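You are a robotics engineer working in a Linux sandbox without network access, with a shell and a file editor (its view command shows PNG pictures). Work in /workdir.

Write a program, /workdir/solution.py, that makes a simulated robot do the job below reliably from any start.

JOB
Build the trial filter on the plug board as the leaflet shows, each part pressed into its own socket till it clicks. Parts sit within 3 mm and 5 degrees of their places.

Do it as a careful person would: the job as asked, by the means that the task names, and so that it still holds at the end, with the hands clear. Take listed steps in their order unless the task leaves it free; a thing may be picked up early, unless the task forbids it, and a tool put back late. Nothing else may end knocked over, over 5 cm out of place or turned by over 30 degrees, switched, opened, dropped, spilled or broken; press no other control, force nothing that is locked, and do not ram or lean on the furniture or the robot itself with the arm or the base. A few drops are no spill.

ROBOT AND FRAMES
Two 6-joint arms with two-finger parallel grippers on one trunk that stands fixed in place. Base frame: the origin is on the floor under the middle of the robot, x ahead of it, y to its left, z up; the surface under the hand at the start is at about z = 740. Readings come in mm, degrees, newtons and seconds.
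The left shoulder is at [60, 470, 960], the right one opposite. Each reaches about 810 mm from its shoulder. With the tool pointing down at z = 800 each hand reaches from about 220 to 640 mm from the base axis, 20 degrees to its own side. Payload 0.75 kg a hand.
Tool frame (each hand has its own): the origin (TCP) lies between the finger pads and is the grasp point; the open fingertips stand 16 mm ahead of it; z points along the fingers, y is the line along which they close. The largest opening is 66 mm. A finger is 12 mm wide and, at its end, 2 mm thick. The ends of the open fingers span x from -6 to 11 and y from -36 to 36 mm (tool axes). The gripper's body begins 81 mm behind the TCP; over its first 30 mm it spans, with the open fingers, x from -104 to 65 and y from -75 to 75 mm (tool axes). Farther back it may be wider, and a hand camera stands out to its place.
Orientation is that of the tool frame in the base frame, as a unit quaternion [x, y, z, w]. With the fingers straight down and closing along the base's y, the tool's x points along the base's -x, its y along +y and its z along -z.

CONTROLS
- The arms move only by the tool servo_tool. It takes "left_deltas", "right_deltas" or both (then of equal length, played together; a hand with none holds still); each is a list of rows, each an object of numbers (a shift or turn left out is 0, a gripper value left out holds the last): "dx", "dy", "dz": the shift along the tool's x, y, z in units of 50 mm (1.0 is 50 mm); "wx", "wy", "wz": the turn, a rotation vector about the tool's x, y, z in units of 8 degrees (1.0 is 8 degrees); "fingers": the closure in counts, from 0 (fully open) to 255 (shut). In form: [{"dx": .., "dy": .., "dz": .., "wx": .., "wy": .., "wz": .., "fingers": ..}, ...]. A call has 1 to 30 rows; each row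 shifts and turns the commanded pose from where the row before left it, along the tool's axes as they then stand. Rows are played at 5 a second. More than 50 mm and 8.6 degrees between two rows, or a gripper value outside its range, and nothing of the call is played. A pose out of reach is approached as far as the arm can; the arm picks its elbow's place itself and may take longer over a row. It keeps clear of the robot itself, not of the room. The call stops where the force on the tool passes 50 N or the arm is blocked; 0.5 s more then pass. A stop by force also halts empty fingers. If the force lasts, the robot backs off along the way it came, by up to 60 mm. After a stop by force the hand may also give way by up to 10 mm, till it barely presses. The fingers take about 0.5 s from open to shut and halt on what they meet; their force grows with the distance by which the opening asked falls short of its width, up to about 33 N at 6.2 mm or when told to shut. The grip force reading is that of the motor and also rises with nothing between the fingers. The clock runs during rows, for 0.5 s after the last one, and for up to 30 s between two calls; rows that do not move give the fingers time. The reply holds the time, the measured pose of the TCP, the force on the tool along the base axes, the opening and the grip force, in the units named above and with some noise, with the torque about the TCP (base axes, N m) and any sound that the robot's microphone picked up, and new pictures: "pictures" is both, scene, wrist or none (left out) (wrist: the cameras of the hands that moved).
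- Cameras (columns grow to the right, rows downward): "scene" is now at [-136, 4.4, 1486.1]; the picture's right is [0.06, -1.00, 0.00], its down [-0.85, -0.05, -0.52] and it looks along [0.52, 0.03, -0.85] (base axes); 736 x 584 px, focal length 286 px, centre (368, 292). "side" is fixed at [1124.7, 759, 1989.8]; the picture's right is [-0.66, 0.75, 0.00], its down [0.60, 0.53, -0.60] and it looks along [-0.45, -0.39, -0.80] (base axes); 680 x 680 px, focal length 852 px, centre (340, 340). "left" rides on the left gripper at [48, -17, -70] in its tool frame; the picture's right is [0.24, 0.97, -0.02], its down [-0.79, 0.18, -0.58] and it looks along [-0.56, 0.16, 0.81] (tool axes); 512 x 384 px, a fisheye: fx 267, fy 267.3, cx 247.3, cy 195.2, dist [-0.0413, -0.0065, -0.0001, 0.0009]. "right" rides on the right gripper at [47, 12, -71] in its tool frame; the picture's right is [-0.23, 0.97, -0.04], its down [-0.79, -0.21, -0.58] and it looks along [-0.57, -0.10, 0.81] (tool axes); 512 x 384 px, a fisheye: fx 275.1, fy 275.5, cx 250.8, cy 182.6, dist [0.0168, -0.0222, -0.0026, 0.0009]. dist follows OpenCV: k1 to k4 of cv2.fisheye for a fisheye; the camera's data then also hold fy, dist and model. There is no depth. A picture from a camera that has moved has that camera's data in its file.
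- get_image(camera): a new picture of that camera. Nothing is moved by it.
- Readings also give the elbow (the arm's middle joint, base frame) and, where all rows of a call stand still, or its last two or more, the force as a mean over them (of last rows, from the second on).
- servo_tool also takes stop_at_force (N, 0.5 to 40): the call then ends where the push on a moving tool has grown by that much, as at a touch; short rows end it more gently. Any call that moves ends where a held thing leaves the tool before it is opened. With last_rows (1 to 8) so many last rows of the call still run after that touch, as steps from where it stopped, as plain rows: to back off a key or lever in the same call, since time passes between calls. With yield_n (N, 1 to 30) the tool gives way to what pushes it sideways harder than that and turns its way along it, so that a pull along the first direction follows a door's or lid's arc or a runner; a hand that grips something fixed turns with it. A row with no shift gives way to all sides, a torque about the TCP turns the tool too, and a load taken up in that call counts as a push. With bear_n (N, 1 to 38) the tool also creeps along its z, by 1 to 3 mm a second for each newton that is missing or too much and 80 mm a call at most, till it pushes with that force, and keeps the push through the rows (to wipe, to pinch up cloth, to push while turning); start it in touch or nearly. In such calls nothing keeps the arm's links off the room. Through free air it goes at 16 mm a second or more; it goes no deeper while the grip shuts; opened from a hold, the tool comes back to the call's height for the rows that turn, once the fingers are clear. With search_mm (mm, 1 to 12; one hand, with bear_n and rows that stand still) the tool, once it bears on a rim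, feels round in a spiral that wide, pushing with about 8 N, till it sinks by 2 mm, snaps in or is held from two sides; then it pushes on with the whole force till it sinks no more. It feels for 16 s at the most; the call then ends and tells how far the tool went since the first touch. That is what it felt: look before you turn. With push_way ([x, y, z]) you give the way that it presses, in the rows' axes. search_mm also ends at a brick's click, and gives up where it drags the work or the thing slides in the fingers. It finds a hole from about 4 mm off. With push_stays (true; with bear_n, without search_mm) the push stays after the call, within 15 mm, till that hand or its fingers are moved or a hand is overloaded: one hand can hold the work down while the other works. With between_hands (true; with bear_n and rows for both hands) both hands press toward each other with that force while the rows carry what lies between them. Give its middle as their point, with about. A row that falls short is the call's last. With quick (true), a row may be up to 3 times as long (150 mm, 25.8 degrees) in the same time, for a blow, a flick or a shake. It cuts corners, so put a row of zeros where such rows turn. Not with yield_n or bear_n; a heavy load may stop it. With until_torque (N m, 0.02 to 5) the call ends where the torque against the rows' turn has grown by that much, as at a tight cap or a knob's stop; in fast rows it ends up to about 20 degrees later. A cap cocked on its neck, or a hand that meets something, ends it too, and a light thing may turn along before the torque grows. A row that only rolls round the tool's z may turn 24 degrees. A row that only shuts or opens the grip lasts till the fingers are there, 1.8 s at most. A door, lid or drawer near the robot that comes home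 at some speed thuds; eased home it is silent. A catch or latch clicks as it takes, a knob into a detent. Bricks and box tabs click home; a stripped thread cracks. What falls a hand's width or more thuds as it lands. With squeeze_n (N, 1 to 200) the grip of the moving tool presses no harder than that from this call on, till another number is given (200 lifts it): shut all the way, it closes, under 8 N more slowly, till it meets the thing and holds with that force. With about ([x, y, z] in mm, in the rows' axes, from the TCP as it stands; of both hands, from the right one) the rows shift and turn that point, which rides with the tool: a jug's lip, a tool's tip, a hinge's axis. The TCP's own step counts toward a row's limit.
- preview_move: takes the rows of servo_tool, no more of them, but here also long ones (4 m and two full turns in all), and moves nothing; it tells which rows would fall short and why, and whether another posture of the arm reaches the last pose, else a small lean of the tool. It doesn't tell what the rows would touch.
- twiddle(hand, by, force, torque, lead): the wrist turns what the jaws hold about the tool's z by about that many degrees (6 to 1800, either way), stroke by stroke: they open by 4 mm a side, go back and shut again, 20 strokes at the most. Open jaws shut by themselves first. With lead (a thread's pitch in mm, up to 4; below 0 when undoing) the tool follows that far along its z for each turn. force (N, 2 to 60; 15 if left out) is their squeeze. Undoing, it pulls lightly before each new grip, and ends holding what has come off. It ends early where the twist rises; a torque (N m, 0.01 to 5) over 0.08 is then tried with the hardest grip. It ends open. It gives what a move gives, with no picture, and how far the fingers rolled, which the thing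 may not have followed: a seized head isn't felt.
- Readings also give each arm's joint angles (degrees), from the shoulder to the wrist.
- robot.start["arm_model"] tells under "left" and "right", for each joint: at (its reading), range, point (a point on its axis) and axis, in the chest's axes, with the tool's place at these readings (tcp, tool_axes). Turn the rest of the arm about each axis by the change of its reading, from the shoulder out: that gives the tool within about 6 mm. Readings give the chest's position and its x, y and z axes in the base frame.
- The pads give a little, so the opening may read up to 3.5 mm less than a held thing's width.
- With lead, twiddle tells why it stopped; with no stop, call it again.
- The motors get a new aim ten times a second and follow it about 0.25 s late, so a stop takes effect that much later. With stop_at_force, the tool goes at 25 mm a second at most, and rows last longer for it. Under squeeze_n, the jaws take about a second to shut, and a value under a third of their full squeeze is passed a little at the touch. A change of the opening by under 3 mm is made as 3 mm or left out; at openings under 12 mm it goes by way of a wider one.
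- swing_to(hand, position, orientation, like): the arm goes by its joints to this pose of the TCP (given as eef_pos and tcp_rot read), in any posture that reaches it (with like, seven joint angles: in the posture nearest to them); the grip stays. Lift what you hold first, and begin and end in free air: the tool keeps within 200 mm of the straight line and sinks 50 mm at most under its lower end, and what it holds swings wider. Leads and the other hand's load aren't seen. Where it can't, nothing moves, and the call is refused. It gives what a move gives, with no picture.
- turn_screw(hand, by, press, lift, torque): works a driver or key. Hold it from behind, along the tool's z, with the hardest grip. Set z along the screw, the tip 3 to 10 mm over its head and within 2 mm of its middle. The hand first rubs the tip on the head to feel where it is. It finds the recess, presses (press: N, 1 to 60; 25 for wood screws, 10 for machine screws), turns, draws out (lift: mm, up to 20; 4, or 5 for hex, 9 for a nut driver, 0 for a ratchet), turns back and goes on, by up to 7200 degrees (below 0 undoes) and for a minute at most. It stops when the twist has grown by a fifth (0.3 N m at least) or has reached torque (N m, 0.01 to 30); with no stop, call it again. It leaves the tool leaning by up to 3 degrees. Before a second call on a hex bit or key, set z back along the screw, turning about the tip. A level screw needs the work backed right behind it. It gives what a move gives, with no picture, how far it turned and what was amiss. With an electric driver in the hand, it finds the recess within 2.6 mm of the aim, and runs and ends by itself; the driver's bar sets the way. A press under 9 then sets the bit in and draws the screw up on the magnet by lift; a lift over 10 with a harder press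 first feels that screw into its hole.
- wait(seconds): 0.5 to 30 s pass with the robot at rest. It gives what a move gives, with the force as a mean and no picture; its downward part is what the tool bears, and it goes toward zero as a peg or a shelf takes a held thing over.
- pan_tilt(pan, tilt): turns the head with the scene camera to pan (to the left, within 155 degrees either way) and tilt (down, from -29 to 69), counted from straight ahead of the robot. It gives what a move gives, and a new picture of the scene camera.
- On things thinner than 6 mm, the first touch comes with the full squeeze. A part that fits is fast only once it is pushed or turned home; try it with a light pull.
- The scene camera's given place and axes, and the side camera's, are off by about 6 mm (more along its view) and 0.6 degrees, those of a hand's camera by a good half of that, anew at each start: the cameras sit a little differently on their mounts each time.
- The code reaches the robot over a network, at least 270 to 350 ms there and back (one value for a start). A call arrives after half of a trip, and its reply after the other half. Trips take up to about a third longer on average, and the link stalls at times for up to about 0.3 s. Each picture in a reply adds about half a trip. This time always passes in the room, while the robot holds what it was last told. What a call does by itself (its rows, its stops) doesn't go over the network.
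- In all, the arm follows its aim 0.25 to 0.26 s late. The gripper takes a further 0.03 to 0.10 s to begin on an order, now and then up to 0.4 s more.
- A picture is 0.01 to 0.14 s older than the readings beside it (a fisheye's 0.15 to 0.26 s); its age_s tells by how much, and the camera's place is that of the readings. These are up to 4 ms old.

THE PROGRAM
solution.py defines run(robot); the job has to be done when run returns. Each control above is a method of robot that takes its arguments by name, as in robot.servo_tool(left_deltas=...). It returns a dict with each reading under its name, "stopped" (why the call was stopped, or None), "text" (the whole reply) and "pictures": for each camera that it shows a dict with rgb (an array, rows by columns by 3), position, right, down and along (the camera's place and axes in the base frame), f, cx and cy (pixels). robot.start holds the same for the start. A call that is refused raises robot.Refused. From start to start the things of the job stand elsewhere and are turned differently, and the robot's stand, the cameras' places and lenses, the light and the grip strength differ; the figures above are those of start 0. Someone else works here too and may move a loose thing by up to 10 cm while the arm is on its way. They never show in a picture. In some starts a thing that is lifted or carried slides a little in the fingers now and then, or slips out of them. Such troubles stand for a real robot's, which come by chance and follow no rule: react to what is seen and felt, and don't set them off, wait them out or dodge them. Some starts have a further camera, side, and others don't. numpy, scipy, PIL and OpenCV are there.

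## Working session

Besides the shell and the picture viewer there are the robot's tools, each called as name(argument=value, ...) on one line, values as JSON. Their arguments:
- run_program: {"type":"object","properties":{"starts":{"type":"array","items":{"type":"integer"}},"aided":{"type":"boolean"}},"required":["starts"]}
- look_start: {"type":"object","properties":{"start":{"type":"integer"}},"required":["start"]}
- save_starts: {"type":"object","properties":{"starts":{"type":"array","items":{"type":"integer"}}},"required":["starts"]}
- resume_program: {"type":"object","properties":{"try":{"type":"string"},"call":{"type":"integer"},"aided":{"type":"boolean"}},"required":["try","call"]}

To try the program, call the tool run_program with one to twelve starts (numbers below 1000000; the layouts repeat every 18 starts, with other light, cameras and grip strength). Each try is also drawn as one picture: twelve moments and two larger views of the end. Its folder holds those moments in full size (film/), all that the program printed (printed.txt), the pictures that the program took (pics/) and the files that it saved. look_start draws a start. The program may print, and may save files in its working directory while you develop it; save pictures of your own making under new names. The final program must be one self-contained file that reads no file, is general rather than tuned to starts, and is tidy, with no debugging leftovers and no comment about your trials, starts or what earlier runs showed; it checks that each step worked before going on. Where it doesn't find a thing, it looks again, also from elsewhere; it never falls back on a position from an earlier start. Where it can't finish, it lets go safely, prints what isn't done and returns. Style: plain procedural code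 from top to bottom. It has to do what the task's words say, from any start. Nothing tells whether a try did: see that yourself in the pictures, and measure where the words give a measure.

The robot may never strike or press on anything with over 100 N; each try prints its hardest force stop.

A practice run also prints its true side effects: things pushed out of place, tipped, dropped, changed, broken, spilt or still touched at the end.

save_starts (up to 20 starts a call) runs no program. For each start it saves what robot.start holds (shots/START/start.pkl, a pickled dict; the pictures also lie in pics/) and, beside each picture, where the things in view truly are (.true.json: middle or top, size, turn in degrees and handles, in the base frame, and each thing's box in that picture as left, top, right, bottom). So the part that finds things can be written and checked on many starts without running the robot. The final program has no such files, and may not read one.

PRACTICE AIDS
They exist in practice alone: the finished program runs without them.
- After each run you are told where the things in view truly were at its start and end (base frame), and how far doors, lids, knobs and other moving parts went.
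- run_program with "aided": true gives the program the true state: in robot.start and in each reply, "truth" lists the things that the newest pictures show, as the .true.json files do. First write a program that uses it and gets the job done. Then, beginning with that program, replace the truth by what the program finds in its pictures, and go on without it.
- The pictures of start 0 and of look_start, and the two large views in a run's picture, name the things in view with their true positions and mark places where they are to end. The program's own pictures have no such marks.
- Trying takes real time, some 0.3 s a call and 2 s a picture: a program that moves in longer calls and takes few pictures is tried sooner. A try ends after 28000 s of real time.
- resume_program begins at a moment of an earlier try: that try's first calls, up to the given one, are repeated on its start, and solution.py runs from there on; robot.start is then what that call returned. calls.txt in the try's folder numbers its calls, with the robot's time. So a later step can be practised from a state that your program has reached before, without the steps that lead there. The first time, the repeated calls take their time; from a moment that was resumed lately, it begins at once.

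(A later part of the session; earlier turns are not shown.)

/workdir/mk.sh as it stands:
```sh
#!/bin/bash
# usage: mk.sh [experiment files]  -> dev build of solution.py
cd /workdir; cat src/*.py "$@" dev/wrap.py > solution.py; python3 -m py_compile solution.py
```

```bash
cd /workdir && wc -l src/*.py dev/wrap.py && cat src/j_job.py src/i_hands.py
```

```text
  156 src/a_geom.py
  122 src/b_kin.py
  178 src/c_board.py
   87 src/d_parts.py
  480 src/e_see.py
  182 src/f_move.py
  283 src/g_plan.py
  125 src/h_look.py
  167 src/i_hands.py
  109 src/j_job.py
   32 dev/wrap.py
 1921 total


# ---------------------------------------------------------------- the job

def make_move(job, move, plan, seat):
    """Takes a close look at the part, plans the move anew and makes it; looks for the part if it gets away."""
    part = move.part
    if not part.inspected:
        part.astray = not locate(job, move)
        move = None if part.astray else plan(job, part, seat)
    part.inspected = False
    say("plan", move and (move.arm.name, int(move.grip), round(float(move.opening)), round(float(move.picking), 1), round(float(move.cost), 1), move.rest is not None and move.rest[:2, 3].round()))
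    if move and pick(job, move):
        if move.rest is None:
            plug_in(job, move.arm, seat)
        else:
            lay_down(job, move.arm, move.rest)
    if part.astray:
        part.astray = False
        search(job, part)


def clear_away(job, parts, seat):
    """Takes the first of these parts that a hand can get at out of the way. Tells whether there was one."""
    for part in parts:
        move = plan_aside(job, part, seat)
        say("CLEAR", part.kind, bool(move))
        if move:
            make_move(job, move, plan_aside, seat)
            return True
    return False


def loose_parts(job):
    return [part for part in job.parts if not part.seated and part.frame is not None]


def neighbours(job, frames, reach):
    """The loose parts within reach of any of these poses, nearest first."""
    gaps = [(min(np.linalg.norm((middle_of(part.kind, part.frame) - frame[:3, 3])[:2]) for frame in frames), part)
            for part in loose_parts(job)]
    return [part for gap, part in sorted(gaps, key=first_of) if gap < reach]


def fill_socket(job, index):
    """Moves parts till this socket holds its own. Tells whether it does."""
    kind, seat = SOCKETS[index][1], SEATS[index]
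    say("=====", index, kind)
    surveys = 0
    for _ in range(14):
        wanted = [part for part in loose_parts(job) if part.kind == kind]
        on_board = [part for part in wanted if within(BOARD_BOX, middle_of(kind, part.frame))]
        move = cheapest(plan_move(job, part, seat) for part in on_board) or cheapest(
            plan_move(job, part, seat) for part in wanted)
        note("state", index=index, parts=[dict(vars(p)) for p in job.parts])
        if move:
            if not clear_away(job, [part for part in neighbours(job, [seat], 50) if part is not move.part and part.frame[2, 3] > -8], seat):
                make_move(job, move, plan_move, seat)
            if move.part.seated:
                return True
            continue
        near = neighbours(job, [seat] + [part.frame for part in wanted], 110) if wanted and surveys else []
        if not clear_away(job, [part for part in near if part.kind != kind], seat):
            if surveys == 2:
                break
            say("CHECK survey again")
            surveys += 1
            survey(job)
    return False


def build_filter(job):
    """Fills the sockets of each of the leaflet's steps, and begins a step only when the one before is complete."""
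    order = socket_order(job)
    for step in sorted({socket[0] for socket in SOCKETS}):
        sockets = [index for index in order if SOCKETS[index][0] == step]
        for index in 2 * sockets:
            if index not in job.filled and fill_socket(job, index):
                job.filled.add(index)
            say("RESULT", index, index in job.filled)
        if not job.filled.issuperset(sockets):
            break


def withdraw(job):
    """Lays down what a hand may still hold and takes both hands clear of the bench."""
    for arm in job.arms:
        put_away(job, arm)
        travel(job, arm, PARKED)


def run(robot):
    parts = [SimpleNamespace(kind=kind, frame=None, seated=False, astray=False, inspected=False, failures=[])
             for _, kind, *_ in SOCKETS]
    job = SimpleNamespace(robot=robot, arms=[new_arm(robot.start, name) for name in HANDS], parts=parts, filled=set(),
                          racks=[], leaflet=pose(place=(0, 100, TABLE)), pictures=[], clicked=False,
                          mat=np.array([-0.35, -0.2, -0.55]))
    try:
        if get_bearings(job):
            survey(job)
            build_filter(job)
        else:
            print("The plug board wasn't found.")
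    except robot.Refused as refusal:
        print("The robot refused a move:", refusal)
    withdraw(job)
    for index, (step, kind, x, y, _) in enumerate(SOCKETS):
        if index not in job.filled:
            print(f"Not done: the {kind} of step {step} isn't in its socket at ({x}, {y}) mm on the board.")


# ---------------------------------------------------------------- picking up, laying down and plugging in

SUNK = PIN_LENGTH - 2.8  # a plug that is this near the board has its pins in the holes


def rise(job, arm, height=55, **options):
    return follow(job, arm, line_to(arm, shifted(tool_at(arm), height * Z)), stride=30, rest=0, free=False, **options)


def set_fingers(job, arm, gap):
    return play(job, arm, [arm.aim], gap=gap)


def let_go(job, arm, frame, play_room=10):
    """Opens the hand, which leaves its part at this pose, and lifts it clear."""
    part, arm.part = arm.part, None
    part.frame = frame
    set_fingers(job, arm, arm.gap + play_room)
    rise(job, arm)


def still_holds(job, arm):
    """Whether the part is still between the fingers; if not, it is taken to lie below them."""
    if arm.part and (arm.gap < arm.width - 5 or arm.dropped):
        place = tool_at(arm)[:3, 3]
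        say("DROPPED", place)
        arm.part.frame = centred(arm.part.kind, LYING, (*place[:2], ground(job, place) + THICKNESS / 2))
        arm.part.astray, arm.part = True, None
    return arm.part is not None


def pick(job, move):
    """Grips a part and lifts it. Tells whether it is in the hand."""
    part, arm, tool = move.part, move.arm, move.tool
    near = shifted(tool, 26 * unit(Z - tool[2, 1] * tool[:3, 1]))
    over = shifted(near, 29 * Z)
    travel(job, arm, joints_for(arm, over), line_to(arm, near, over), gap=move.opening)
    if not arm.adrift:
        settle(job, arm, near, (1.5, min(2, 0.2 * (move.opening - move.width)), 2), tool[:3, :3])
    if not arm.adrift:
        follow(job, arm, line_to(arm, tool), stride=10, free=False)
    say("reached", miss_of(arm, tool, PINCH), arm.force)
    if not arm.adrift and 2 < miss_of(arm, tool, PINCH)[2] < 6:
        settle(job, arm, tool, (2, 2, 1.5), tries=2)
    if not arm.adrift and miss_of(arm, tool, PINCH)[2] < 6:
        set_fingers(job, arm, 0)
        say("shut", arm.gap, move.width, miss_of(arm, tool, PINCH))
        if -4 < arm.gap - move.width < 2.5:
            grip, seen = GRIPS[part.kind][0][move.grip], inverse(part.frame) @ tool_at(arm)
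            error = inverse(grip @ pose(place=PINCH)) @ seen @ pose(place=PINCH)
            kept = pose(rotation(rotation_vector(error) * Y), PINCH + error[:3, 3] * (1, 0, 1)) @ pose(place=-PINCH)
            arm.part, arm.hold, arm.width, arm.dropped = part, inverse(grip @ kept), arm.gap, False
            rise(job, arm, 60)
            return still_holds(job, arm)
        set_fingers(job, arm, max(move.opening, arm.gap + 4))
    say("PICK FAILED")
    part.failures.append(tool)
    part.astray = True
    rise(job, arm)
    return False


def lay_down(job, arm, rest):
    """Lays the held part down at a resting place, or with none back where it came from."""
    rest = arm.part.frame if rest is None else rest
    tool = rest @ inverse(arm.hold)
    over = shifted(tool, 50 * Z)
    travel(job, arm, joints_for(arm, over), line_to(arm, shifted(tool, 12 * Z), over))
    if still_holds(job, arm):
        follow(job, arm, line_to(arm, shifted(tool, -2 * Z)), stride=8, free=False)
        say("laid", miss_of(arm, tool, PINCH))
        let_go(job, arm, rest)


def put_away(job, arm, seat=None):
    """Lays the held part down at a free place, if possible one from which it can go on to its socket."""
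    if still_holds(job, arm):
        boxes, kind = obstacles(job), arm.part.kind
        rests, values = resting_places(job, boxes, kind)
        if seat is not None:
            values = values + np.minimum(onward_costs(job, boxes, kind, rests, seat), 5)
        lay_down(job, arm, best_rest(arm, boxes, rests, values, inverse(arm.hold), arm.gap)[1])


def see_held(job, arm, picture):
    """The held part's pose in the tool's frame, after its score."""
    expected = picture["tool"] @ arm.hold
    score, frame = held_pose(picture, arm.part.kind, expected)
    say("held", float(score), offset(inverse(picture["tool"]) @ frame @ pose(place=11 * Z), arm.hold @ pose(place=11 * Z)) * [1, 1, 1, 57, 57, 57])
    note("fit", what="held", kind=arm.part.kind, frame=frame, score=score, expected=expected)
    return score, inverse(tool_at(arm)) @ frame


def bear(job, arm, tool, forces):
    """Aims so that the hand, at this pose, pushes with one force after another."""
    joints = joints_for(arm, tool)
    lever = joint_levers(arm, joints, apply(tool, PINCH))[:3]
    arm.ways = np.zeros(6)
    aims = [joints + lead(arm, joints, arm.ways) + force @ lever / STIFFNESS for force in forces]
    reply = play(job, arm, [*np.linspace(arm.aim, aims[0], 4)[1:-1], *aims])
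    say("   bear", forces[-1], "miss", miss_of(arm, tool, PINCH), np.degrees(offset(tool_at(arm), tool)[3:]), "F", arm.force, arm.moment / 1000)
    note("bear", hand=arm.name, aim=arm.aim, joints=arm.joints, force=arm.force, moment=arm.moment, levers=joint_levers(arm, arm.joints, tool_at(arm)[:3, 3]), lead=lead(arm, joints, np.zeros(6)))
    return reply


def find_holes(job, arm, tool, tips):
    """Lowers the pins onto the board and feels round a little. Tells whether they sank."""
    low = shifted(tool, 6 * Z)
    follow(job, arm, line_to(arm, low), stride=4, free=False)
    say("down", miss_of(arm, tool, tips), arm.force)
    for radius in (1.5, 3):
        if miss_of(arm, tool, tips)[2] < SUNK or arm.adrift:
            break
        middle = shifted(low, -0.5 * miss_of(arm, tool, tips) * (1, 1, 0))
        circle = [joints_for(arm, shifted(middle, radius * turn(Z, angle) @ X)) for angle in range(0, 400, 30)]
        follow(job, arm, circle, stride=1.5, free=False)
        say("circle", radius, miss_of(arm, tool, tips), arm.force)
    return miss_of(arm, tool, tips)[2] < SUNK and not arm.adrift


def press_home(job, arm, tool):
    """Pushes ever harder, rocking a little. Tells whether the part clicked and is all the way down."""
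    side, push = 0.4 * miss_of(arm, tool, PINCH) * (1, 1, 0), 10 + max(arm.force[2], 0)
    for force in (13, 23, 30, 35, 39, 40):
        if job.clicked or arm.adrift or (force > 25 and not -4 < miss_of(arm, tool, PINCH)[2] < 10.5):
            break
        push += min(force - arm.force[2], 12)
        aim = shifted(tool, side + max(miss_of(arm, tool, PINCH)[2] - 3, 0) * Z)
        bear(job, arm, aim, [3.5 * turn(Z, angle) @ X - push * Z for angle in range(0, 421, 60)] + [-push * Z])
        say("rock", force, miss_of(arm, tool, PINCH))
    bear(job, arm, shifted(tool, miss_of(arm, tool, PINCH)), [0 * Z])
    return job.clicked and miss_of(arm, tool, PINCH)[2] < 4


def plug_in(job, arm, seat):
    """Takes the held part to its socket and presses it in; where that fails, lays it down again."""
    part, boxes = arm.part, obstacles(job)
    seats = seat @ FLIPS
    seat = seats[hand_costs(arm, boxes, seats @ inverse(arm.hold), arm.gap + 4).argmin()]
    tool = seat @ inverse(arm.hold)
    over = shifted(tool, 70 * Z)
    reply = travel(job, arm, joints_for(arm, over), line_to(arm, shifted(tool, 28 * Z), over), rest=3, pictures="wrist")
    for aside in (0, 0, 0.9, -0.9, 1.8, -1.8):
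        if not still_holds(job, arm):
            return
        score, hold = see_held(job, arm, snap(job, arm, reply))
        tool, tips = seat @ inverse(hold), apply(hold, -PIN_LENGTH * Z)
        if score < 0.4 or hand_costs(arm, boxes, tool[None], arm.gap, rise=25)[0] > TOO_COSTLY:
            break
        if arm.adrift:
            pin_aim(job, arm)
        trial = shifted(tool, aside * seat[:3, 1])
        follow(job, arm, line_to(arm, shifted(trial, 21 * Z)), stride=6, free=False)
        settle(job, arm, shifted(trial, 20 * Z), (0.65, 0.65, 3.2), point=tips)
        say("hover", miss_of(arm, trial, tips), arm.force)
        job.clicked = False
        if find_holes(job, arm, trial, tips):
            part.seated = press_home(job, arm, tool)
            say("SEATED" if part.seated else "NO CLICK")
            if part.seated:
                let_go(job, arm, seat, 7)
                return
        reply = follow(job, arm, line_to(arm, shifted(tool, 32 * Z)), stride=10, rest=3, free=False, pictures="wrist")
    rise(job, arm)
    put_away(job, arm, seat)
```

```bash
cd /workdir && cat src/g_plan.py src/h_look.py
```

```text
# ---------------------------------------------------------------- where a hand can safely be

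JOINT_ROOM = np.radians([(-120, -50, 20, -170, 8, -173), (130, 68.5, 160, 170, 114, 173)])
JOINT_EASE = np.radians([2, 0.8, 4, 4, 4, 3])
PARKED = np.radians([-10, -10, 100, 0, 90, 0])
# Costs grow steeply near limits and obstacles; a touch counts as 1. Nothing costlier than this is tried.
TOO_COSTLY = 12.0


def box_round(frame, solid, margin=0.0):
    low, high = solid.min(0), solid.max(0)
    return frame @ pose(place=(low + high) / 2), (high - low) / 2 + margin


def part_boxes(kind, frame):
    return [box_round(frame, solid) for solid in [np.concatenate(PINS), *solids_of(kind)[2:]]]


def obstacles(job, but=None):
    """Boxes round the bench, the robot's stand and the parts that no hand holds, but one."""
    here, stand = np.eye(4), job.arms[0].base
    boxes = [box_round(here, block((-1500, 1500), (-900, 900), (-400, TABLE - 2))),
             box_round(here, block((-1500, 1500), (350, 900), (-400, 900))),
             box_round(here, block(BOARD_BOX[:2], BOARD_BOX[2:], (-400, -2))),
             box_round(stand, block((-400, 188), (-900, 900), (0, 854))),
             box_round(job.leaflet @ pose(turn(X, -26)), block((-210, 210), (0, 200), (-50, 310)), 8)]
    boxes += [box_round(here, block((side * 620, side * 1500), (-900, 900), (-400, 60))) for side in (-1, 1)]
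    boxes += [box_round(stand, arm.shoulder + block((-100, 100), (-100, 100), (-400, 60))) for arm in job.arms]
    boxes += [box_round(rack, block((-0.5, 0.5), (-0.5, 0.5), (-9, 1)) * RACK_SIZE, 1) for rack in job.racks]
    for part in job.parts:
        if part is not but and part.frame is not None and all(arm.part is not part for arm in job.arms):
            boxes += part_boxes(part.kind, part.frame)
    return boxes


def hand_balls(arm, gap):
    """Balls (x, y, z, radius) that fill the fingers, their rail, the cameras and the wrist, in the tool's frame."""
    balls = []
    for z in (14.7, 12, 8.5, 4, -2, -9, -18, -28, -39, -50, -62):
        low, high, thick = (np.interp(z, FINGER[:, 0], column) for column in FINGER.T[1:])
        balls += [(x, side * (gap + thick) / 2, z, thick / 2) for x in (low + thick / 2, high - thick / 2) for side in (-1, 1)]
    balls += [(x, y, -86, 17) for x in (-10, 10) for y in range(-63, 64, 21)]
    balls += [(x, y, z, 14) for x, z in ((-55, -120), (-73, -113), (-90, -106), (-95, -118), (-85, -128))
              for y in (-13, 13)]
    balls += [(54, arm.stated_mount[1, 3], -79, 19), (40, 0, -105, 22), (0, 0, -125, 38), (0, 0, -165, 42), (0, 0, -205, 48)]
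    return np.array(balls, np.float32)


def part_balls(kind):
    return np.array([(x, 0, z, 8.5) for x in (-9.5, 9.5) for z in np.linspace(-7, top_of(kind) - 8, 5)], np.float32)


def risk(boxes, frames, balls):
    """How near these balls come to the boxes, for each of these poses."""
    points = (balls[:, :3] @ frames[:, :3, :3].transpose(0, 2, 1) + frames[:, None, :3, 3]).astype(np.float32)
    low, high = (points - balls[:, 3:]).min(1) - 8, (points + balls[:, 3:]).max(1) + 8
    costs = np.zeros(len(frames))
    for frame, half in boxes:
        middle, extent = frame[:3, 3], np.abs(frame[:3, :3]) @ half
        near = np.all((low < middle + extent) & (high > middle - extent), 1)
        local = np.abs(frame[:3, :3].T.astype(np.float32) @ (points[near] - middle.astype(np.float32)).reshape(-1, 3).T)
        local -= half[:, None]
        distance = np.sqrt(np.sum(np.maximum(local, 0) ** 2, 0)) + np.minimum(local.max(0), 0)
        clearance = (distance.reshape(-1, len(balls)) - balls[:, 3]).min(1)
        costs[near] += np.exp(-np.maximum(clearance, -15) / 1.6) * (1 + np.maximum(-15 - clearance, 0))
    return costs


def strain(joints):
    room = np.minimum(joints - JOINT_ROOM[0], JOINT_ROOM[1] - joints)
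    return np.exp(np.minimum(-room / JOINT_EASE, 20)).sum(-1) + TOO_COSTLY * np.any(room < 0, -1)


def hand_costs(arm, boxes, tools, gap, rise=50.0):
    """What speaks against bringing the hand straight down to each of these poses."""
    costs = np.full(len(tools), np.inf)
    able = np.flatnonzero(tools[:, 2, 2] < -0.3)
    if len(able):
        low, high = joints_for(arm, tools[able]), joints_for(arm, shifted(tools[able], rise * Z))
        costs[able] = np.maximum(strain(low), strain(high)) + (np.abs(high - low).max(1) / 0.9) ** 4
        able = costs < TOO_COSTLY
        costs[able] += risk(boxes, tools[able], hand_balls(arm, gap))
    return costs


def viewpoints(job, arm, place, distance):
    """Joint angles at which the hand's camera looks down at a place, the camera's places, and what speaks against each."""
    slants = [(0, 0)] + [(slant, angle) for slant in (12, 24, 36, 48) for angle in range(0, 360, 30)]
    hold = pose(turn(X, 8)) @ inverse(arm.mount)
    tools = np.array([pose(turn(turn(Z, angle) @ X, slant) @ turn(Z, spin) @ turn(X, 180), place)
                      for slant, angle in slants for spin in range(0, 360, 20)]) @ pose(place=-distance * Z) @ hold
    boxes = [(frame, half + 12) for frame, half in obstacles(job)]
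    costs = hand_costs(arm, boxes, tools, WIDE_OPEN, rise=0) + (np.repeat(slants, 18, 0)[:, 0] / 45) ** 2
    return joints_for(arm, tools), (tools @ arm.mount)[:, :3, 3], costs


def route(job, arm, start, goal, gap):
    """Joint angles that lead from start to goal, with the arm raised as far as the things on the way need."""
    balls = hand_balls(arm, gap)
    if arm.part:
        load = part_balls(arm.part.kind)
        balls = np.r_[balls, np.c_[apply(arm.hold, load[:, :3]), load[:, 3]]]
    balls[:, 3] += min(16, 60 * np.abs(goal - start).max())
    boxes, lift = obstacles(job), np.radians([0, -1, 0, 0, 0, 0])
    best = (np.inf, None)
    for first in (0, 4, 10, 22):
        for last in (0, 4, 10, 22):
            path = [start, start + first * lift, goal + last * lift, goal]
            tools = np.array([tool_at(arm, joints) for joints in subdivided(path, 0.04)])
            costs = risk(boxes, tools, balls)
            excess = np.log1p(costs.max()) - np.log1p(max(costs[0], costs[-1]))
            best = min(best, (10 * excess + np.log1p(costs).sum() / 50 + (first + last) / 100, path[1:]), key=first_of)
            if best[0] < 0.03:
                return best[1]
    return best[1]


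# ---------------------------------------------------------------- choosing grips

FLIPS = np.array([np.eye(4), pose(turn(Z, 180))])
# The point between the pads that holds a part, in the tool's frame.
PINCH = np.array([2.5, 0, 10])


def grips(kind):
    """Ways to hold a part: the tool's poses in the part's frame, the widths held, and what speaks against each."""
    middle, top = min(SHAPES[kind][0] - 7, 14), top_of(kind)
    found = []
    for across, start, width, height, cost in ((X, Z, WIDTH, middle, 0), (Y, Z, THICKNESS, middle, 0.2),
                                               (Z, Y, top, top / 2, 0.3 if SHAPES[kind][1] is None else 1)):
        for angle in range(0, 360, 4):
            ahead = turn(across, angle) @ start
            found += [(pose(np.array([np.cross(way, ahead), way, ahead]).T, height * Z) @ pose(place=-PINCH), width, cost)
                      for way in (across, -across)]
    return [np.array(values) for values in zip(*found)]


GRIPS = {kind: grips(kind) for kind in SHAPES}


def grip_costs(arm, boxes, tools, widths, play):
    """What speaks against these poses of the hand, each open by some play more than a width."""
    costs = np.zeros(len(tools))
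    for width in set(widths):
        costs[widths == width] = hand_costs(arm, boxes, tools[widths == width], min(width + play, WIDE_OPEN))
    return costs


def plugging_costs(arm, boxes, kind, seat):
    """For each grip, what speaks against plugging the part in with it; the camera should see both pins."""
    frames, widths, _ = GRIPS[kind]
    costs = np.min([grip_costs(arm, boxes, seat @ flip @ frames, widths, 3) for flip in FLIPS], 0)
    eyes = (frames @ arm.stated_mount)[:, :3, 3]
    costs += np.where(np.abs(eyes[:, 1]) > 60, ((eyes[:, 2] - 52) / 40) ** 4, 1.5)
    return costs + 0.3 * (1 + frames[:, 2, 2]) + TOO_COSTLY * (frames[:, 2, 2] > -0.5)


def picks(arm, boxes, part):
    """The ways to pick a part up, best first: (cost, grip's number, tool's pose, opening, whether it is square)."""
    frames, widths, own = GRIPS[part.kind]
    boxes = boxes + [box_round(part.frame, pin, -1) for pin in PINS]
    found = []
    for lean in (0, -8, 8, -16, 16):
        askew = pose(turn(X, lean), PINCH) @ pose(place=-PINCH)
        for play, rise, extra in ((12, 0, 0), (6, 0, 0.3), (8, 4, 0.6), (4, 5, 1.5)):
            tools = shifted(part.frame @ frames @ askew, rise * Z)
            costs = grip_costs(arm, boxes, tools, widths, play) + own + extra + (lean / 14) ** 2
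            found += [(costs[k] + 0.2 * (1 + tools[k, 2, 2]), k, tools[k], widths[k] + play, not lean and not rise)
                      for k in np.flatnonzero(costs < TOO_COSTLY)]
    return sorted(found, key=first_of)


def resting_places(job, boxes, kind):
    """Free poses to lay a part down in, and what speaks against each."""
    mat = level_grid((-520, 521, -160, 160), 52, TABLE).reshape(-1, 3)
    mat = mat[~within(BOARD_BOX, mat, 45) & ~on_rack(job, mat, 35)]
    places = np.r_[block(np.arange(-180, 181, 20), (-108, -90, -60, -30, 0), (0,)), mat]
    rests = np.repeat([[centred(kind, turn(Z, angle) @ LYING, THICKNESS / 2 * Z) for angle in range(0, 360, 15)]],
                      len(places), 0)
    rests[..., :3, 3] += places[:, None]
    rests = rests.reshape(-1, 4, 4)
    costs = risk(boxes, shifted(rests, 12 * Z), part_balls(kind) + (0, 0, 0, 6)) + 0.2 * (rests[:, 2, 3] < 0)
    return rests[costs < 1], costs[costs < 1]


def onward_costs(job, boxes, kind, rests, seat):
    """What speaks against going on from each resting place to the socket."""
    frames, widths, _ = GRIPS[kind]
    plugging = [plugging_costs(arm, boxes, kind, seat) + TOO_COSTLY * ((frames[:, 1, 2] > -0.5) | (widths != WIDTH))
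                for arm in job.arms]
    costs = 3 + np.min(plugging) + np.linalg.norm(rests[:, :2, 3] - (0, -110), axis=1) / 300
    for arm, values in zip(job.arms, plugging):
        for k in [k for k in np.argsort(values)[:8] if values[k] < TOO_COSTLY]:
            costs = np.minimum(costs, values[k] + hand_costs(arm, boxes, rests @ frames[k], WIDTH + 16))
    return costs


def best_rest(arm, boxes, rests, values, grip, width, limit=TOO_COSTLY):
    """The cost and the pose of the best resting place that this grip reaches, if it is below a limit."""
    best, order = (limit, None), np.argsort(values)
    for first in range(0, len(rests), 300):
        batch = order[first:first + 300]
        if values[batch[0]] > best[0] - 0.05:
            break
        ends = (rests[batch, None] @ FLIPS).reshape(-1, 4, 4)
        costs = hand_costs(arm, boxes, ends @ grip, width + 12) + np.repeat(values[batch], 2)
        best = min(best, (costs.min(), ends[costs.argmin()]), key=first_of)
    return best


def first_moves(job, boxes, part):
    """All ways to pick a part up, as moves that lead nowhere yet."""
    moves = []
    for arm in job.arms:
        for cost, k, tool, opening, square in picks(arm, boxes, part):
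            cost += sum(1.0 for failed in part.failures if np.all(np.array(apart(failed, tool)) < (12, 20)))
            moves.append(SimpleNamespace(part=part, arm=arm, grip=k, tool=tool, width=GRIPS[part.kind][1][k],
                                         opening=opening, square=square, picking=cost, cost=np.inf, rest=None))
    return moves


def cheapest(moves):
    return min((move for move in moves if move and move.cost < TOO_COSTLY), key=lambda move: move.cost, default=None)


def move_to_rest(boxes, moves, rests, values, best=None):
    """The best of these moves that ends at a resting place, unless another best one is cheaper."""
    tried = set()
    for move in sorted(moves, key=lambda move: move.picking):
        sort = (move.arm.name, move.grip // 8, move.grip % 2)
        if sort not in tried:
            tried.add(sort)
            cost, rest = best_rest(move.arm, boxes, rests, values + move.picking + 0.5, GRIPS[move.part.kind][0][move.grip],
                                   move.width, best.cost if best else TOO_COSTLY)
            if rest is not None:
                best = SimpleNamespace(**dict(vars(move), cost=cost, rest=rest))
    return best


def plan_move(job, part, seat):
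    """The best next move with a part: into its socket, or to a rest where it can be gripped for that."""
    boxes = obstacles(job, but=part)
    moves = first_moves(job, boxes, part)
    plugging = {arm.name: plugging_costs(arm, boxes, part.kind, seat) for arm in job.arms}
    for move in moves:
        move.cost = move.picking + plugging[move.arm.name][move.grip] + (0 if move.square else 3)
    best = cheapest(moves)
    if best and best.cost < 0.7:
        return best
    rests, values = resting_places(job, boxes, part.kind)
    return move_to_rest(boxes, moves, rests, values + onward_costs(job, boxes, part.kind, rests, seat), best)


def plan_aside(job, part, seat):
    """The best move that takes a part out of the way, off the board and far from where it is."""
    boxes = obstacles(job, but=part)
    rests, values = resting_places(job, [(frame, half + (15, 15, 0)) for frame, half in boxes], part.kind)
    far = np.all([np.linalg.norm(rests[:, :2, 3] - frame[:2, 3], axis=1) > 130 for frame in (part.frame, seat)], 0)
    far &= rests[:, 2, 3] < 0
    return move_to_rest(boxes, first_moves(job, boxes, part), rests[far], values[far] + (rests[far, 1, 3] + 160) / 600)


def socket_order(job):
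    """The leaflet's steps in turn, from the back row forward, so that no part is in the way of a later one."""
    def rank(index):
        step, _, _, y, angle = SOCKETS[index]
        return step, 0 if angle else -y

    def cost(index):
        boxes = fixed + [box for other in left if other != index for box in part_boxes(SOCKETS[other][1], SEATS[other])]
        slanted = GRIPS[SOCKETS[index][1]][0][:, 1, 2] < -0.6
        return min(plugging_costs(arm, boxes, SOCKETS[index][1], SEATS[index])[slanted].min() for arm in job.arms)

    fixed = obstacles(SimpleNamespace(**dict(vars(job), parts=[])))
    left, order = list(range(len(SOCKETS))), []
    while left:
        last = min((index for index in left if rank(index) == max(map(rank, left))), key=cost)
        say("order", last, SOCKETS[last], cost(last))
        left.remove(last)
        order.insert(0, last)
    return order


# ---------------------------------------------------------------- going about and looking

def travel(job, arm, goal, then=(), **options):
    """Takes an arm through free air to these joint angles and on along a path; the other arm makes way."""
    for other in job.arms:
        if other is not arm and goal is not PARKED and np.abs(other.joints - PARKED).max() > 0.2:
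            travel(job, other, PARKED)
    if arm.adrift:
        pin_aim(job, arm)
    path = route(job, arm, arm.joints, goal, max(arm.gap, options.get("gap", 0)))
    return follow(job, arm, [*path, *then], stride=45 if arm.part else 70, **options)


def look_from(job, arm, joints):
    return snap(job, arm, travel(job, arm, joints, rest=2, pictures="wrist", gap=WIDE_OPEN))


def look_at(job, place, distance, arms=None, near=None, unlike=()):
    """A picture of a place from above, by the arm that can do it best, from elsewhere than some other pictures."""
    best = (np.inf, None, None)
    for arm in arms or job.arms:
        joints, eyes, costs = viewpoints(job, arm, place, distance)
        costs += 0.2 * np.linalg.norm((joints - (arm.joints if near is None else near))[:, 3:], axis=1)
        costs += 0.3 * (np.abs(arm.joints - PARKED).max() < 0.2)
        for picture in unlike:
            costs += 2 * np.exp(-np.sum((eyes - picture["pose"][:3, 3]) ** 2, 1) / (0.4 * distance) ** 2)
        best = min(best, (costs.min(), arm, joints[costs.argmin()]), key=first_of)
    say("look", place, distance, best[0], best[1] and best[1].name)
    return look_from(job, *best[1:]) if best[0] < TOO_COSTLY else None


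def learn_arm(job, arm):
    """Learns an arm's true geometry from views of the board in many postures. Tells whether that worked."""
    visited = []
    for distance in (330, 300, 260, 220, 280, 200, 260, 220, 300, 240, 330, 200):
        joints, _, costs = viewpoints(job, arm, np.array([arm.side * 140, -45, 0]), distance)
        if visited:
            costs -= 0.8 * np.linalg.norm((joints[:, None] - visited) * (2, 2, 2, 2, 2, 1), axis=2).min(1).clip(0, 1.5)
        costs += strain(1.08 * joints) + 0.1 * np.linalg.norm(joints - arm.joints, axis=1)
        if costs.min() > TOO_COSTLY or len(arm.views) >= 8:
            break
        visited.append(joints[costs.argmin()])
        job.pictures.append(look_from(job, arm, visited[-1]))
    say("zero", len(visited), len(arm.views), np.degrees(arm.zero), arm.mount[:3, 3])
    return len(arm.views) >= 6


def get_bearings(job):
    """Finds the board with the head's camera and then with the hands'. Tells whether that worked."""
    for arm in job.arms:
        pin_aim(job, arm)
        follow(job, arm, [PARKED])
    for pan, tilt in ((0, 58), (20, 50), (-20, 66)):
        board, match = find_board(job.robot.pan_tilt(pan=pan, tilt=tilt)["pictures"]["scene"], ROUGH_BOARD_HEIGHT)
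        say("board", board[:3, 3], match)
        for arm in job.arms:
            arm.base = arm.stated_base = inverse(board)
            arm.views, arm.zero, arm.mount = [], np.zeros(6), arm.stated_mount
        if match > 0.3 and all(learn_arm(job, arm) for arm in job.arms):
            return True
    return False


def survey(job):
    """Looks over the whole bench, each time from elsewhere, and finds the racks, the leaflet and the loose parts."""
    places = [(side * x, y, TABLE) for side in (1, -1) for x, y in
              ((100, -165), (290, -150), (470, -140), (470, 30), (450, 200), (280, 190), (280, 20), (95, 135), (110, -20))]
    earlier = job.pictures if job.racks else []
    job.pictures = [picture for picture in (look_at(job, np.array(place), 250, unlike=earlier) for place in places) if picture]
    job.mat = np.median([p["mat"] - p["pads"] for p in job.pictures if p["pads"] is not None] or [job.mat], 0)
    for picture in job.pictures:
        develop(job, picture)
    find_furniture(job, job.pictures)
    loose = [part for part in job.parts if not part.seated]
    taken = [middle_of(part.kind, part.frame) for part in job.parts if part.seated]
    for part, (score, frame) in zip(loose, sightings(job, job.pictures, [part.kind for part in loose], taken)):
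        part.frame, part.inspected = frame, False
        say("survey", part.kind, score, frame is not None and frame[:3, 3])
    note("arms", arms=[{k: v for k, v in vars(a).items() if k != "lens"} for a in job.arms], parts=[vars(p) for p in job.parts], racks=job.racks, leaflet=job.leaflet)


def locate(job, move):
    """Looks closely at a part before a move and brings its pose up to date. Tells whether it is plainly there."""
    part = move.part
    place = middle_of(part.kind, part.frame)
    picture = look_at(job, place, 165, [move.arm], joints_for(move.arm, shifted(move.tool, 55 * Z)))
    if not picture:
        return False
    frame = refine([picture], part.kind, part.frame, RESTING)
    score, frame = max((score_of([picture], part.kind, frame) + 0.02, frame),
                       sighting(job, [picture], part.kind, place), key=first_of)
    say("locate", part.kind, float(score), frame is not None and offset(frame, part.frame) * [1, 1, 1, 57, 57, 57])
    note("fit", what="locate", kind=part.kind, frame=part.frame if frame is None else frame, score=score)
    if score > 0.42:
        part.frame = frame
    return score > 0.42


def inspect(job, kind, place):
    """Looks closely at a place from three sides; the pose of the part there, after its score."""
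    pictures = []
    for _ in range(3):
        pictures += filter(None, [look_at(job, place, 185, unlike=pictures)])
    score, frame = leaning(job, pictures, kind, place)
    say("search inspect", kind, float(score), frame is not None and (frame[:3, 3], frame[2, :3]))
    note("fit", what="inspect", kind=kind, frame=frame, score=score, place=place)
    return score, frame


def search(job, part):
    """Looks for a part round the place where it was, from several sides."""
    place, pictures, best = middle_of(part.kind, part.frame), [], (0.4, None)
    taken = [middle_of(other.kind, other.frame) for other in job.parts if other is not part and other.frame is not None]
    for distance in (240, 280, 330):
        pictures += filter(None, [look_at(job, place, distance, unlike=pictures)])
        score, frame = sightings(job, pictures[-1:], [part.kind], taken)[0]
        say("search", part.kind, float(score), frame is not None and frame[:3, 3])
        note("fit", what="search", kind=part.kind, frame=frame, score=score, place=place, taken=taken)
        if frame is not None:
            best = max(best, inspect(job, part.kind, middle_of(part.kind, frame)), key=first_of)
        if best[0] > SURE:
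            break
    part.frame, part.inspected = best[1], True
```

```bash
cd /workdir && cat src/f_move.py && ./mk.sh && python -c "import ast;ast.parse(open('solution.py').read())" && cat dev/sum.sh dev/ins.sh dev/wrap.py
```

```text
# ---------------------------------------------------------------- moving soft joints exactly

def weight_torques(arm, joints):
    """The torques (N m) that the arm's own weight puts on its joints."""
    tool, points, axes = chain(arm, joints)
    torques = np.zeros(6)
    for newtons, middle, count in ((7.7, 0.32 * points[1] + 0.68 * points[2], 2),
                                   (7.2, 0.38 * points[2] + 0.62 * points[3], 3),
                                   (6.9, apply(tool, (-20, 0, -100)), 6)):
        lever = middle - points[:count]
        torques[:count] += newtons / 1000 * (axes[:count, 1] * lever[:, 0] - axes[:count, 0] * lever[:, 1])
    return torques


def drag_terms(arm, joints, ways):
    torques = weight_torques(arm, joints)
    return np.stack([-torques, ways, ways * np.abs(torques)], 1)


def lead(arm, joints, ways):
    """How far the aim must lie ahead of joints that turn these ways (0: at rest, with no pull)."""
    return np.radians(np.sum(drag_terms(arm, joints, ways) * arm.drag, 1))


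def learn_drag(arm, which):
    terms = drag_terms(arm, arm.joints, arm.ways)
    surprise = np.degrees(arm.aim - arm.joints - lead(arm, arm.joints, arm.ways))
    for joint in np.flatnonzero(which):
        spread = arm.drag_scatter[joint] @ terms[joint]
        variance = terms[joint] @ spread + 0.2 ** 2
        if surprise[joint] ** 2 < 16 * variance:
            arm.drag[joint] += spread * surprise[joint] / variance
            arm.drag_scatter[joint] -= 0.7 * np.outer(spread, spread) / variance


def take_readings(job, reply):
    job.clicked |= any(sound in str(reply.get("heard")) for sound in ("snap", "click"))
    for arm in job.arms:
        angles = np.radians(np.delete(reply[arm.name + "_joint angles"], 2))
        arm.joints = angles
        for _ in range(2):
            tool, points, axes = chain(arm, arm.joints)
            scale = np.array([8, 8, 8, 900, 900, 900])
            slope = np.vstack([scale[:, None] * levers(points, axes, tool[:3, 3]), 1200 * np.eye(6)])
            miss = np.r_[scale * offset(read_tool(reply, arm.name), tool), 1200 * (angles - arm.joints)]
            arm.joints = arm.joints + np.linalg.lstsq(slope, miss, rcond=None)[0]
        arm.gap = reply[arm.name + "_finger_gap"]
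        arm.force = arm.base[:3, :3] @ reply[arm.name + "_ft_force"]
        arm.moment = arm.base[:3, :3] @ reply[arm.name + "_moment"] * 1000
    return reply


def servo_row(before, after):
    step = inverse(before) @ after
    values = np.r_[step[:3, 3] / 50, np.degrees(rotation_vector(step)) / 8]
    return dict(zip(("dx", "dy", "dz", "wx", "wy", "wz"), np.where(np.abs(values) > 1e-9, values, 0).tolist()))


def play(job, arm, aims, gap=None, **options):
    """Gives the joints one aim after another, five a second, and the fingers an opening."""
    aims = [*np.linspace(arm.aim, aims[0], int(np.abs(aims[0] - arm.aim).sum() / 0.2) + 2)[1:-1], *aims]
    for first in range(0, len(aims), 30):
        batch = aims[first:first + 30]
        tools = [forward(arm, joints) for joints in [arm.aim, *batch]]
        rows = [servo_row(a, b) for a, b in zip(tools, tools[1:])]
        if gap is not None:
            rows[0]["fingers"] = int(np.clip(round(255 * (1 - gap / WIDE_OPEN)), 0, 255))
        if np.any(np.array([apart(a, b) for a, b in zip(tools, tools[1:])]) > (48, 8.2)):
            options = dict(options, quick=True)
        reply = take_readings(job, job.robot.servo_tool(**{arm.name + "_deltas": rows}, **options))
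        arm.aim = batch[-1]
        if reply["stopped"] or "out of reach" in reply["text"]:
            arm.dropped |= "left the tool" in reply["text"]
            arm.aim = arm.goal = arm.joints
            arm.adrift = True
            break
    return reply


def pin_aim(job, arm):
    """Gives the arm an aim that is known exactly, which it isn't at the start or after a stop."""
    aim = arm.joints + lead(arm, arm.joints, np.zeros(6))
    tool = forward(arm, aim)
    try:
        reply = job.robot.swing_to(hand=arm.name, position=tool[:3, 3].tolist(),
                                   orientation=Rotation.from_matrix(tool[:3, :3]).as_quat().tolist(),
                                   like=np.insert(np.degrees(aim), 2, 0).tolist())
    except job.robot.Refused:
        say("pin refused")
        return
    take_readings(job, reply)
    arm.aim, arm.goal, arm.adrift = aim, arm.joints, False


def subdivided(path, step):
    return np.concatenate([path[:1]] + [np.linspace(a, b, int(np.abs((b - a) * (1, 1, 1, 0.5, 0.5, 0.3)).max() / step) + 2)[1:]
                                        for a, b in zip(path, path[1:])])


def pace(arm, path, stride):
    """Spreads rows along a path of joint angles, at most a stride (mm) apart, gently at both ends."""
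    fine = subdivided(path, 0.06)
    tools = [forward(arm, joints) for joints in fine]
    lengths = np.array([apart(a, b) for a, b in zip(tools, tools[1:])]) * (1, 4.2)
    lengths = np.maximum(lengths.max(1), 3 * np.degrees(np.abs(np.diff(fine, axis=0)).max(1)))
    marks = np.r_[0, np.cumsum(lengths + 1e-9)]
    count = 0
    while True:
        count += 1
        index = np.arange(count)
        steps = np.minimum(stride, np.minimum(15 + 25 * index, 2 + 7 * (count - 1 - index) ** 1.6))
        if steps.sum() >= marks[-1]:
            break
    wanted = np.cumsum(steps) * marks[-1] / steps.sum()
    return list(np.stack([np.interp(wanted, marks, column) for column in fine.T], 1))


def follow(job, arm, path, stride=70, rest=1, free=True, **options):
    """Takes the joints through these angles, aiming ahead of them by their sag and friction."""
    aims, turned, anchor = [], np.zeros(6), arm.joints
    for joints in pace(arm, [arm.joints, *path], stride):
        moves = np.abs(joints - anchor) > np.radians(0.07)
        ways = np.where(moves, np.sign(joints - anchor), arm.ways)
        turned = np.where(ways == arm.ways, turned, 0) + moves * np.abs(joints - anchor)
        anchor, arm.ways = np.where(moves, joints, anchor), ways
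        aims.append(joints + lead(arm, joints, ways))
    arm.goal = path[-1]
    reply = play(job, arm, aims + aims[-1:] * rest, **options)
    if free and rest and not arm.adrift:
        learn_drag(arm, turned > np.radians(0.8))
    return reply


def line_to(arm, tool, start=None):
    """Joint angles along the straight line to a pose of the tool."""
    start = tool_at(arm) if start is None else start
    distance, angle = apart(start, tool)
    count = int(max(distance / 12, angle / 5)) + 1
    return [joints_for(arm, between(start, tool, (k + 1) / count)) for k in range(count)]


def miss_of(arm, tool, point):
    """How far a point that rides with the tool is from where this pose would put it."""
    return apply(tool_at(arm), point) - apply(tool, point)


def settle(job, arm, tool, limits, axes=np.eye(3), point=(0, 0, 12), tries=7):
    """Corrects the aim till a point of the tool is within limits (mm, along these axes) of its place."""
    goal = arm.goal = joints_for(arm, tool)
    for _ in range(tries):
        miss = miss_of(arm, tool, point) @ axes
        say("   settle", miss, np.degrees(arm.joints - goal) * 10)
        if np.linalg.norm(miss / limits) < 1 and apart(tool_at(arm), tool)[1] < 1.5:
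            return True
        short = goal - arm.joints
        short *= np.abs(short) > np.radians([0.05, 0.1, 0.1, 0.15, 0.12, 0.4])
        ways = np.where(short != 0, np.sign(short), arm.ways)
        aim = np.where(ways == arm.ways, arm.aim + 0.8 * short, goal + lead(arm, goal, 0.85 * ways))
        arm.ways = ways
        if play(job, arm, [0.15 * arm.aim + 0.85 * aim, aim])["stopped"]:
            return False
    return np.linalg.norm(miss_of(arm, tool, point) @ axes / limits) < 1.6


def snap(job, arm, reply=None):
    """A picture of the hand's camera with its true pose; the board in it improves the arm's model."""
    picture = (reply or job.robot.get_image(camera=arm.name))["pictures"][arm.name]
    camera, known, count = camera_over_board(picture, tool_at(arm) @ arm.mount, rough=len(arm.views) < 5)
    say("   snap", arm.name, picture["call"], count, offset(camera, tool_at(arm) @ arm.mount) * [1, 1, 1, 57, 57, 57])
    if count:
        scatter = np.linalg.inv(known + doubt(30, 10)) + np.linalg.inv(doubt(0.1, 0.03))
        arm.views.append((arm.joints, camera, scatter))
        calibrate(arm, 3 if len(arm.views) < 12 else 1)
    reckoned = tool_at(arm) @ arm.mount
    picture["pose"] = nudged(reckoned, np.linalg.solve(known + doubt(0.5, 0.12), known @ offset(camera, reckoned)))
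    picture["tool"] = picture["pose"] @ inverse(arm.mount)
    picture["gap"], picture["matches"] = arm.gap, count
    develop(job, picture)
    note("snap", hand=arm.name, pose=picture["pose"], tool=picture["tool"], gap=arm.gap, matches=count, tools=[tool_at(a) for a in job.arms], gaps=[a.gap for a in job.arms], jobmat=job.mat)
    return picture
#!/bin/bash
# compact story of a run
for f in "$@"; do echo "#### $f"; grep -E '=====|locate|plan |SEATED|NO CLICK|PICK FAILED|DROPPED|RESULT.*False|search|!!|laid|circle|CHECK|CLEAR' $f/say.txt | grep -v "'heard': 'snap'}" | sed -E 's/ +/ /g' | awk '
/=====/{printf "\n%s %s %s %s %s:", $1,$2,$4,$5,$6; next}
/ locate /{for(i=1;i<=NF;i++) if($i ~ /^-?[0-9]\.[0-9][0-9]$/){printf " L%s",$i; break}; next}
/ plan /{ $1="";$2="";$3=""; gsub(/array|[()\047,]/,""); gsub(/ +/," "); printf " P{%s}",$0; next}
/ laid /{printf " laid"; next}
/ circle /{printf " c%s",$4; next}
{ $2=""; printf " %s",substr($0,1,170)}'; echo; done
#!/bin/bash
for f in "$@"; do echo $f; grep -E '=====|held|hover|down|circle|rock|heard|CLICK|SEATED' $f/say.txt | sed -E 's/^\[([0-9]+) [0-9]+s\]/\1/; s/array//g; s/ +/ /g' | awk '/rock/{printf "%s:%s ", $3,$NF; next} {print}' | cut -c1-170; done

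# ======== DEV HARNESS
import pickle as _pk, time as _tm, traceback as _tb
class _Log:
    def __init__(s,robot):
        s._r=robot; s.start=robot.start; s.Refused=robot.Refused; s.n=0; s.f=open('log.pkl','wb'); s.t=0; s.np=0
        s._put('start',{},robot.start)
    def _put(s,name,kw,r):
        r2=dict(r); r2['pictures']={k:{a:b for a,b in p.items() if a!='rgb'} for k,p in r.get('pictures',{}).items()}
        for p in r.get('pictures',{}).values(): p['call']=s.n; s.np+=1
        s.t=r.get('time',s.t)
        _pk.dump((s.n,name,kw,r2,_tm.time()),s.f); s.f.flush()
    def __getattr__(s,name):
        def call(**kw):
            r=getattr(s._r,name)(**kw); s.n+=1; s._put(name,kw,r)
            x={k:v for k,v in r.items() if v and not k.startswith(('left_','right_','left joints','right joints','chest','head','pictures','text','time','taken','stops so far','stopped in'))}
            if x: say('!!',x)
            return r
        return call
_L=None
def note(tag,**kw):
    _pk.dump((_L.n,'note',tag,kw,_tm.time()),_L.f)
def say(*a):
    with np.printoptions(precision=1,suppress=True,linewidth=200):
        open('say.txt','a').write(f'[{_L.n} {_L.t:.0f}s] '+' '.join(f'{x:.2f}' if isinstance(x,float) else str(x) for x in a)+'\n')
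_run=run
def run(robot):
    global _L
    _L=_Log(robot); t=_tm.time()
    try: _run(_L)
    except Exception: print(_tb.format_exc()[-900:])
    print(f'calls {_L.n} pics {_L.np} real {_tm.time()-t:.0f}s cpu {_tm.process_time():.0f}s')
```

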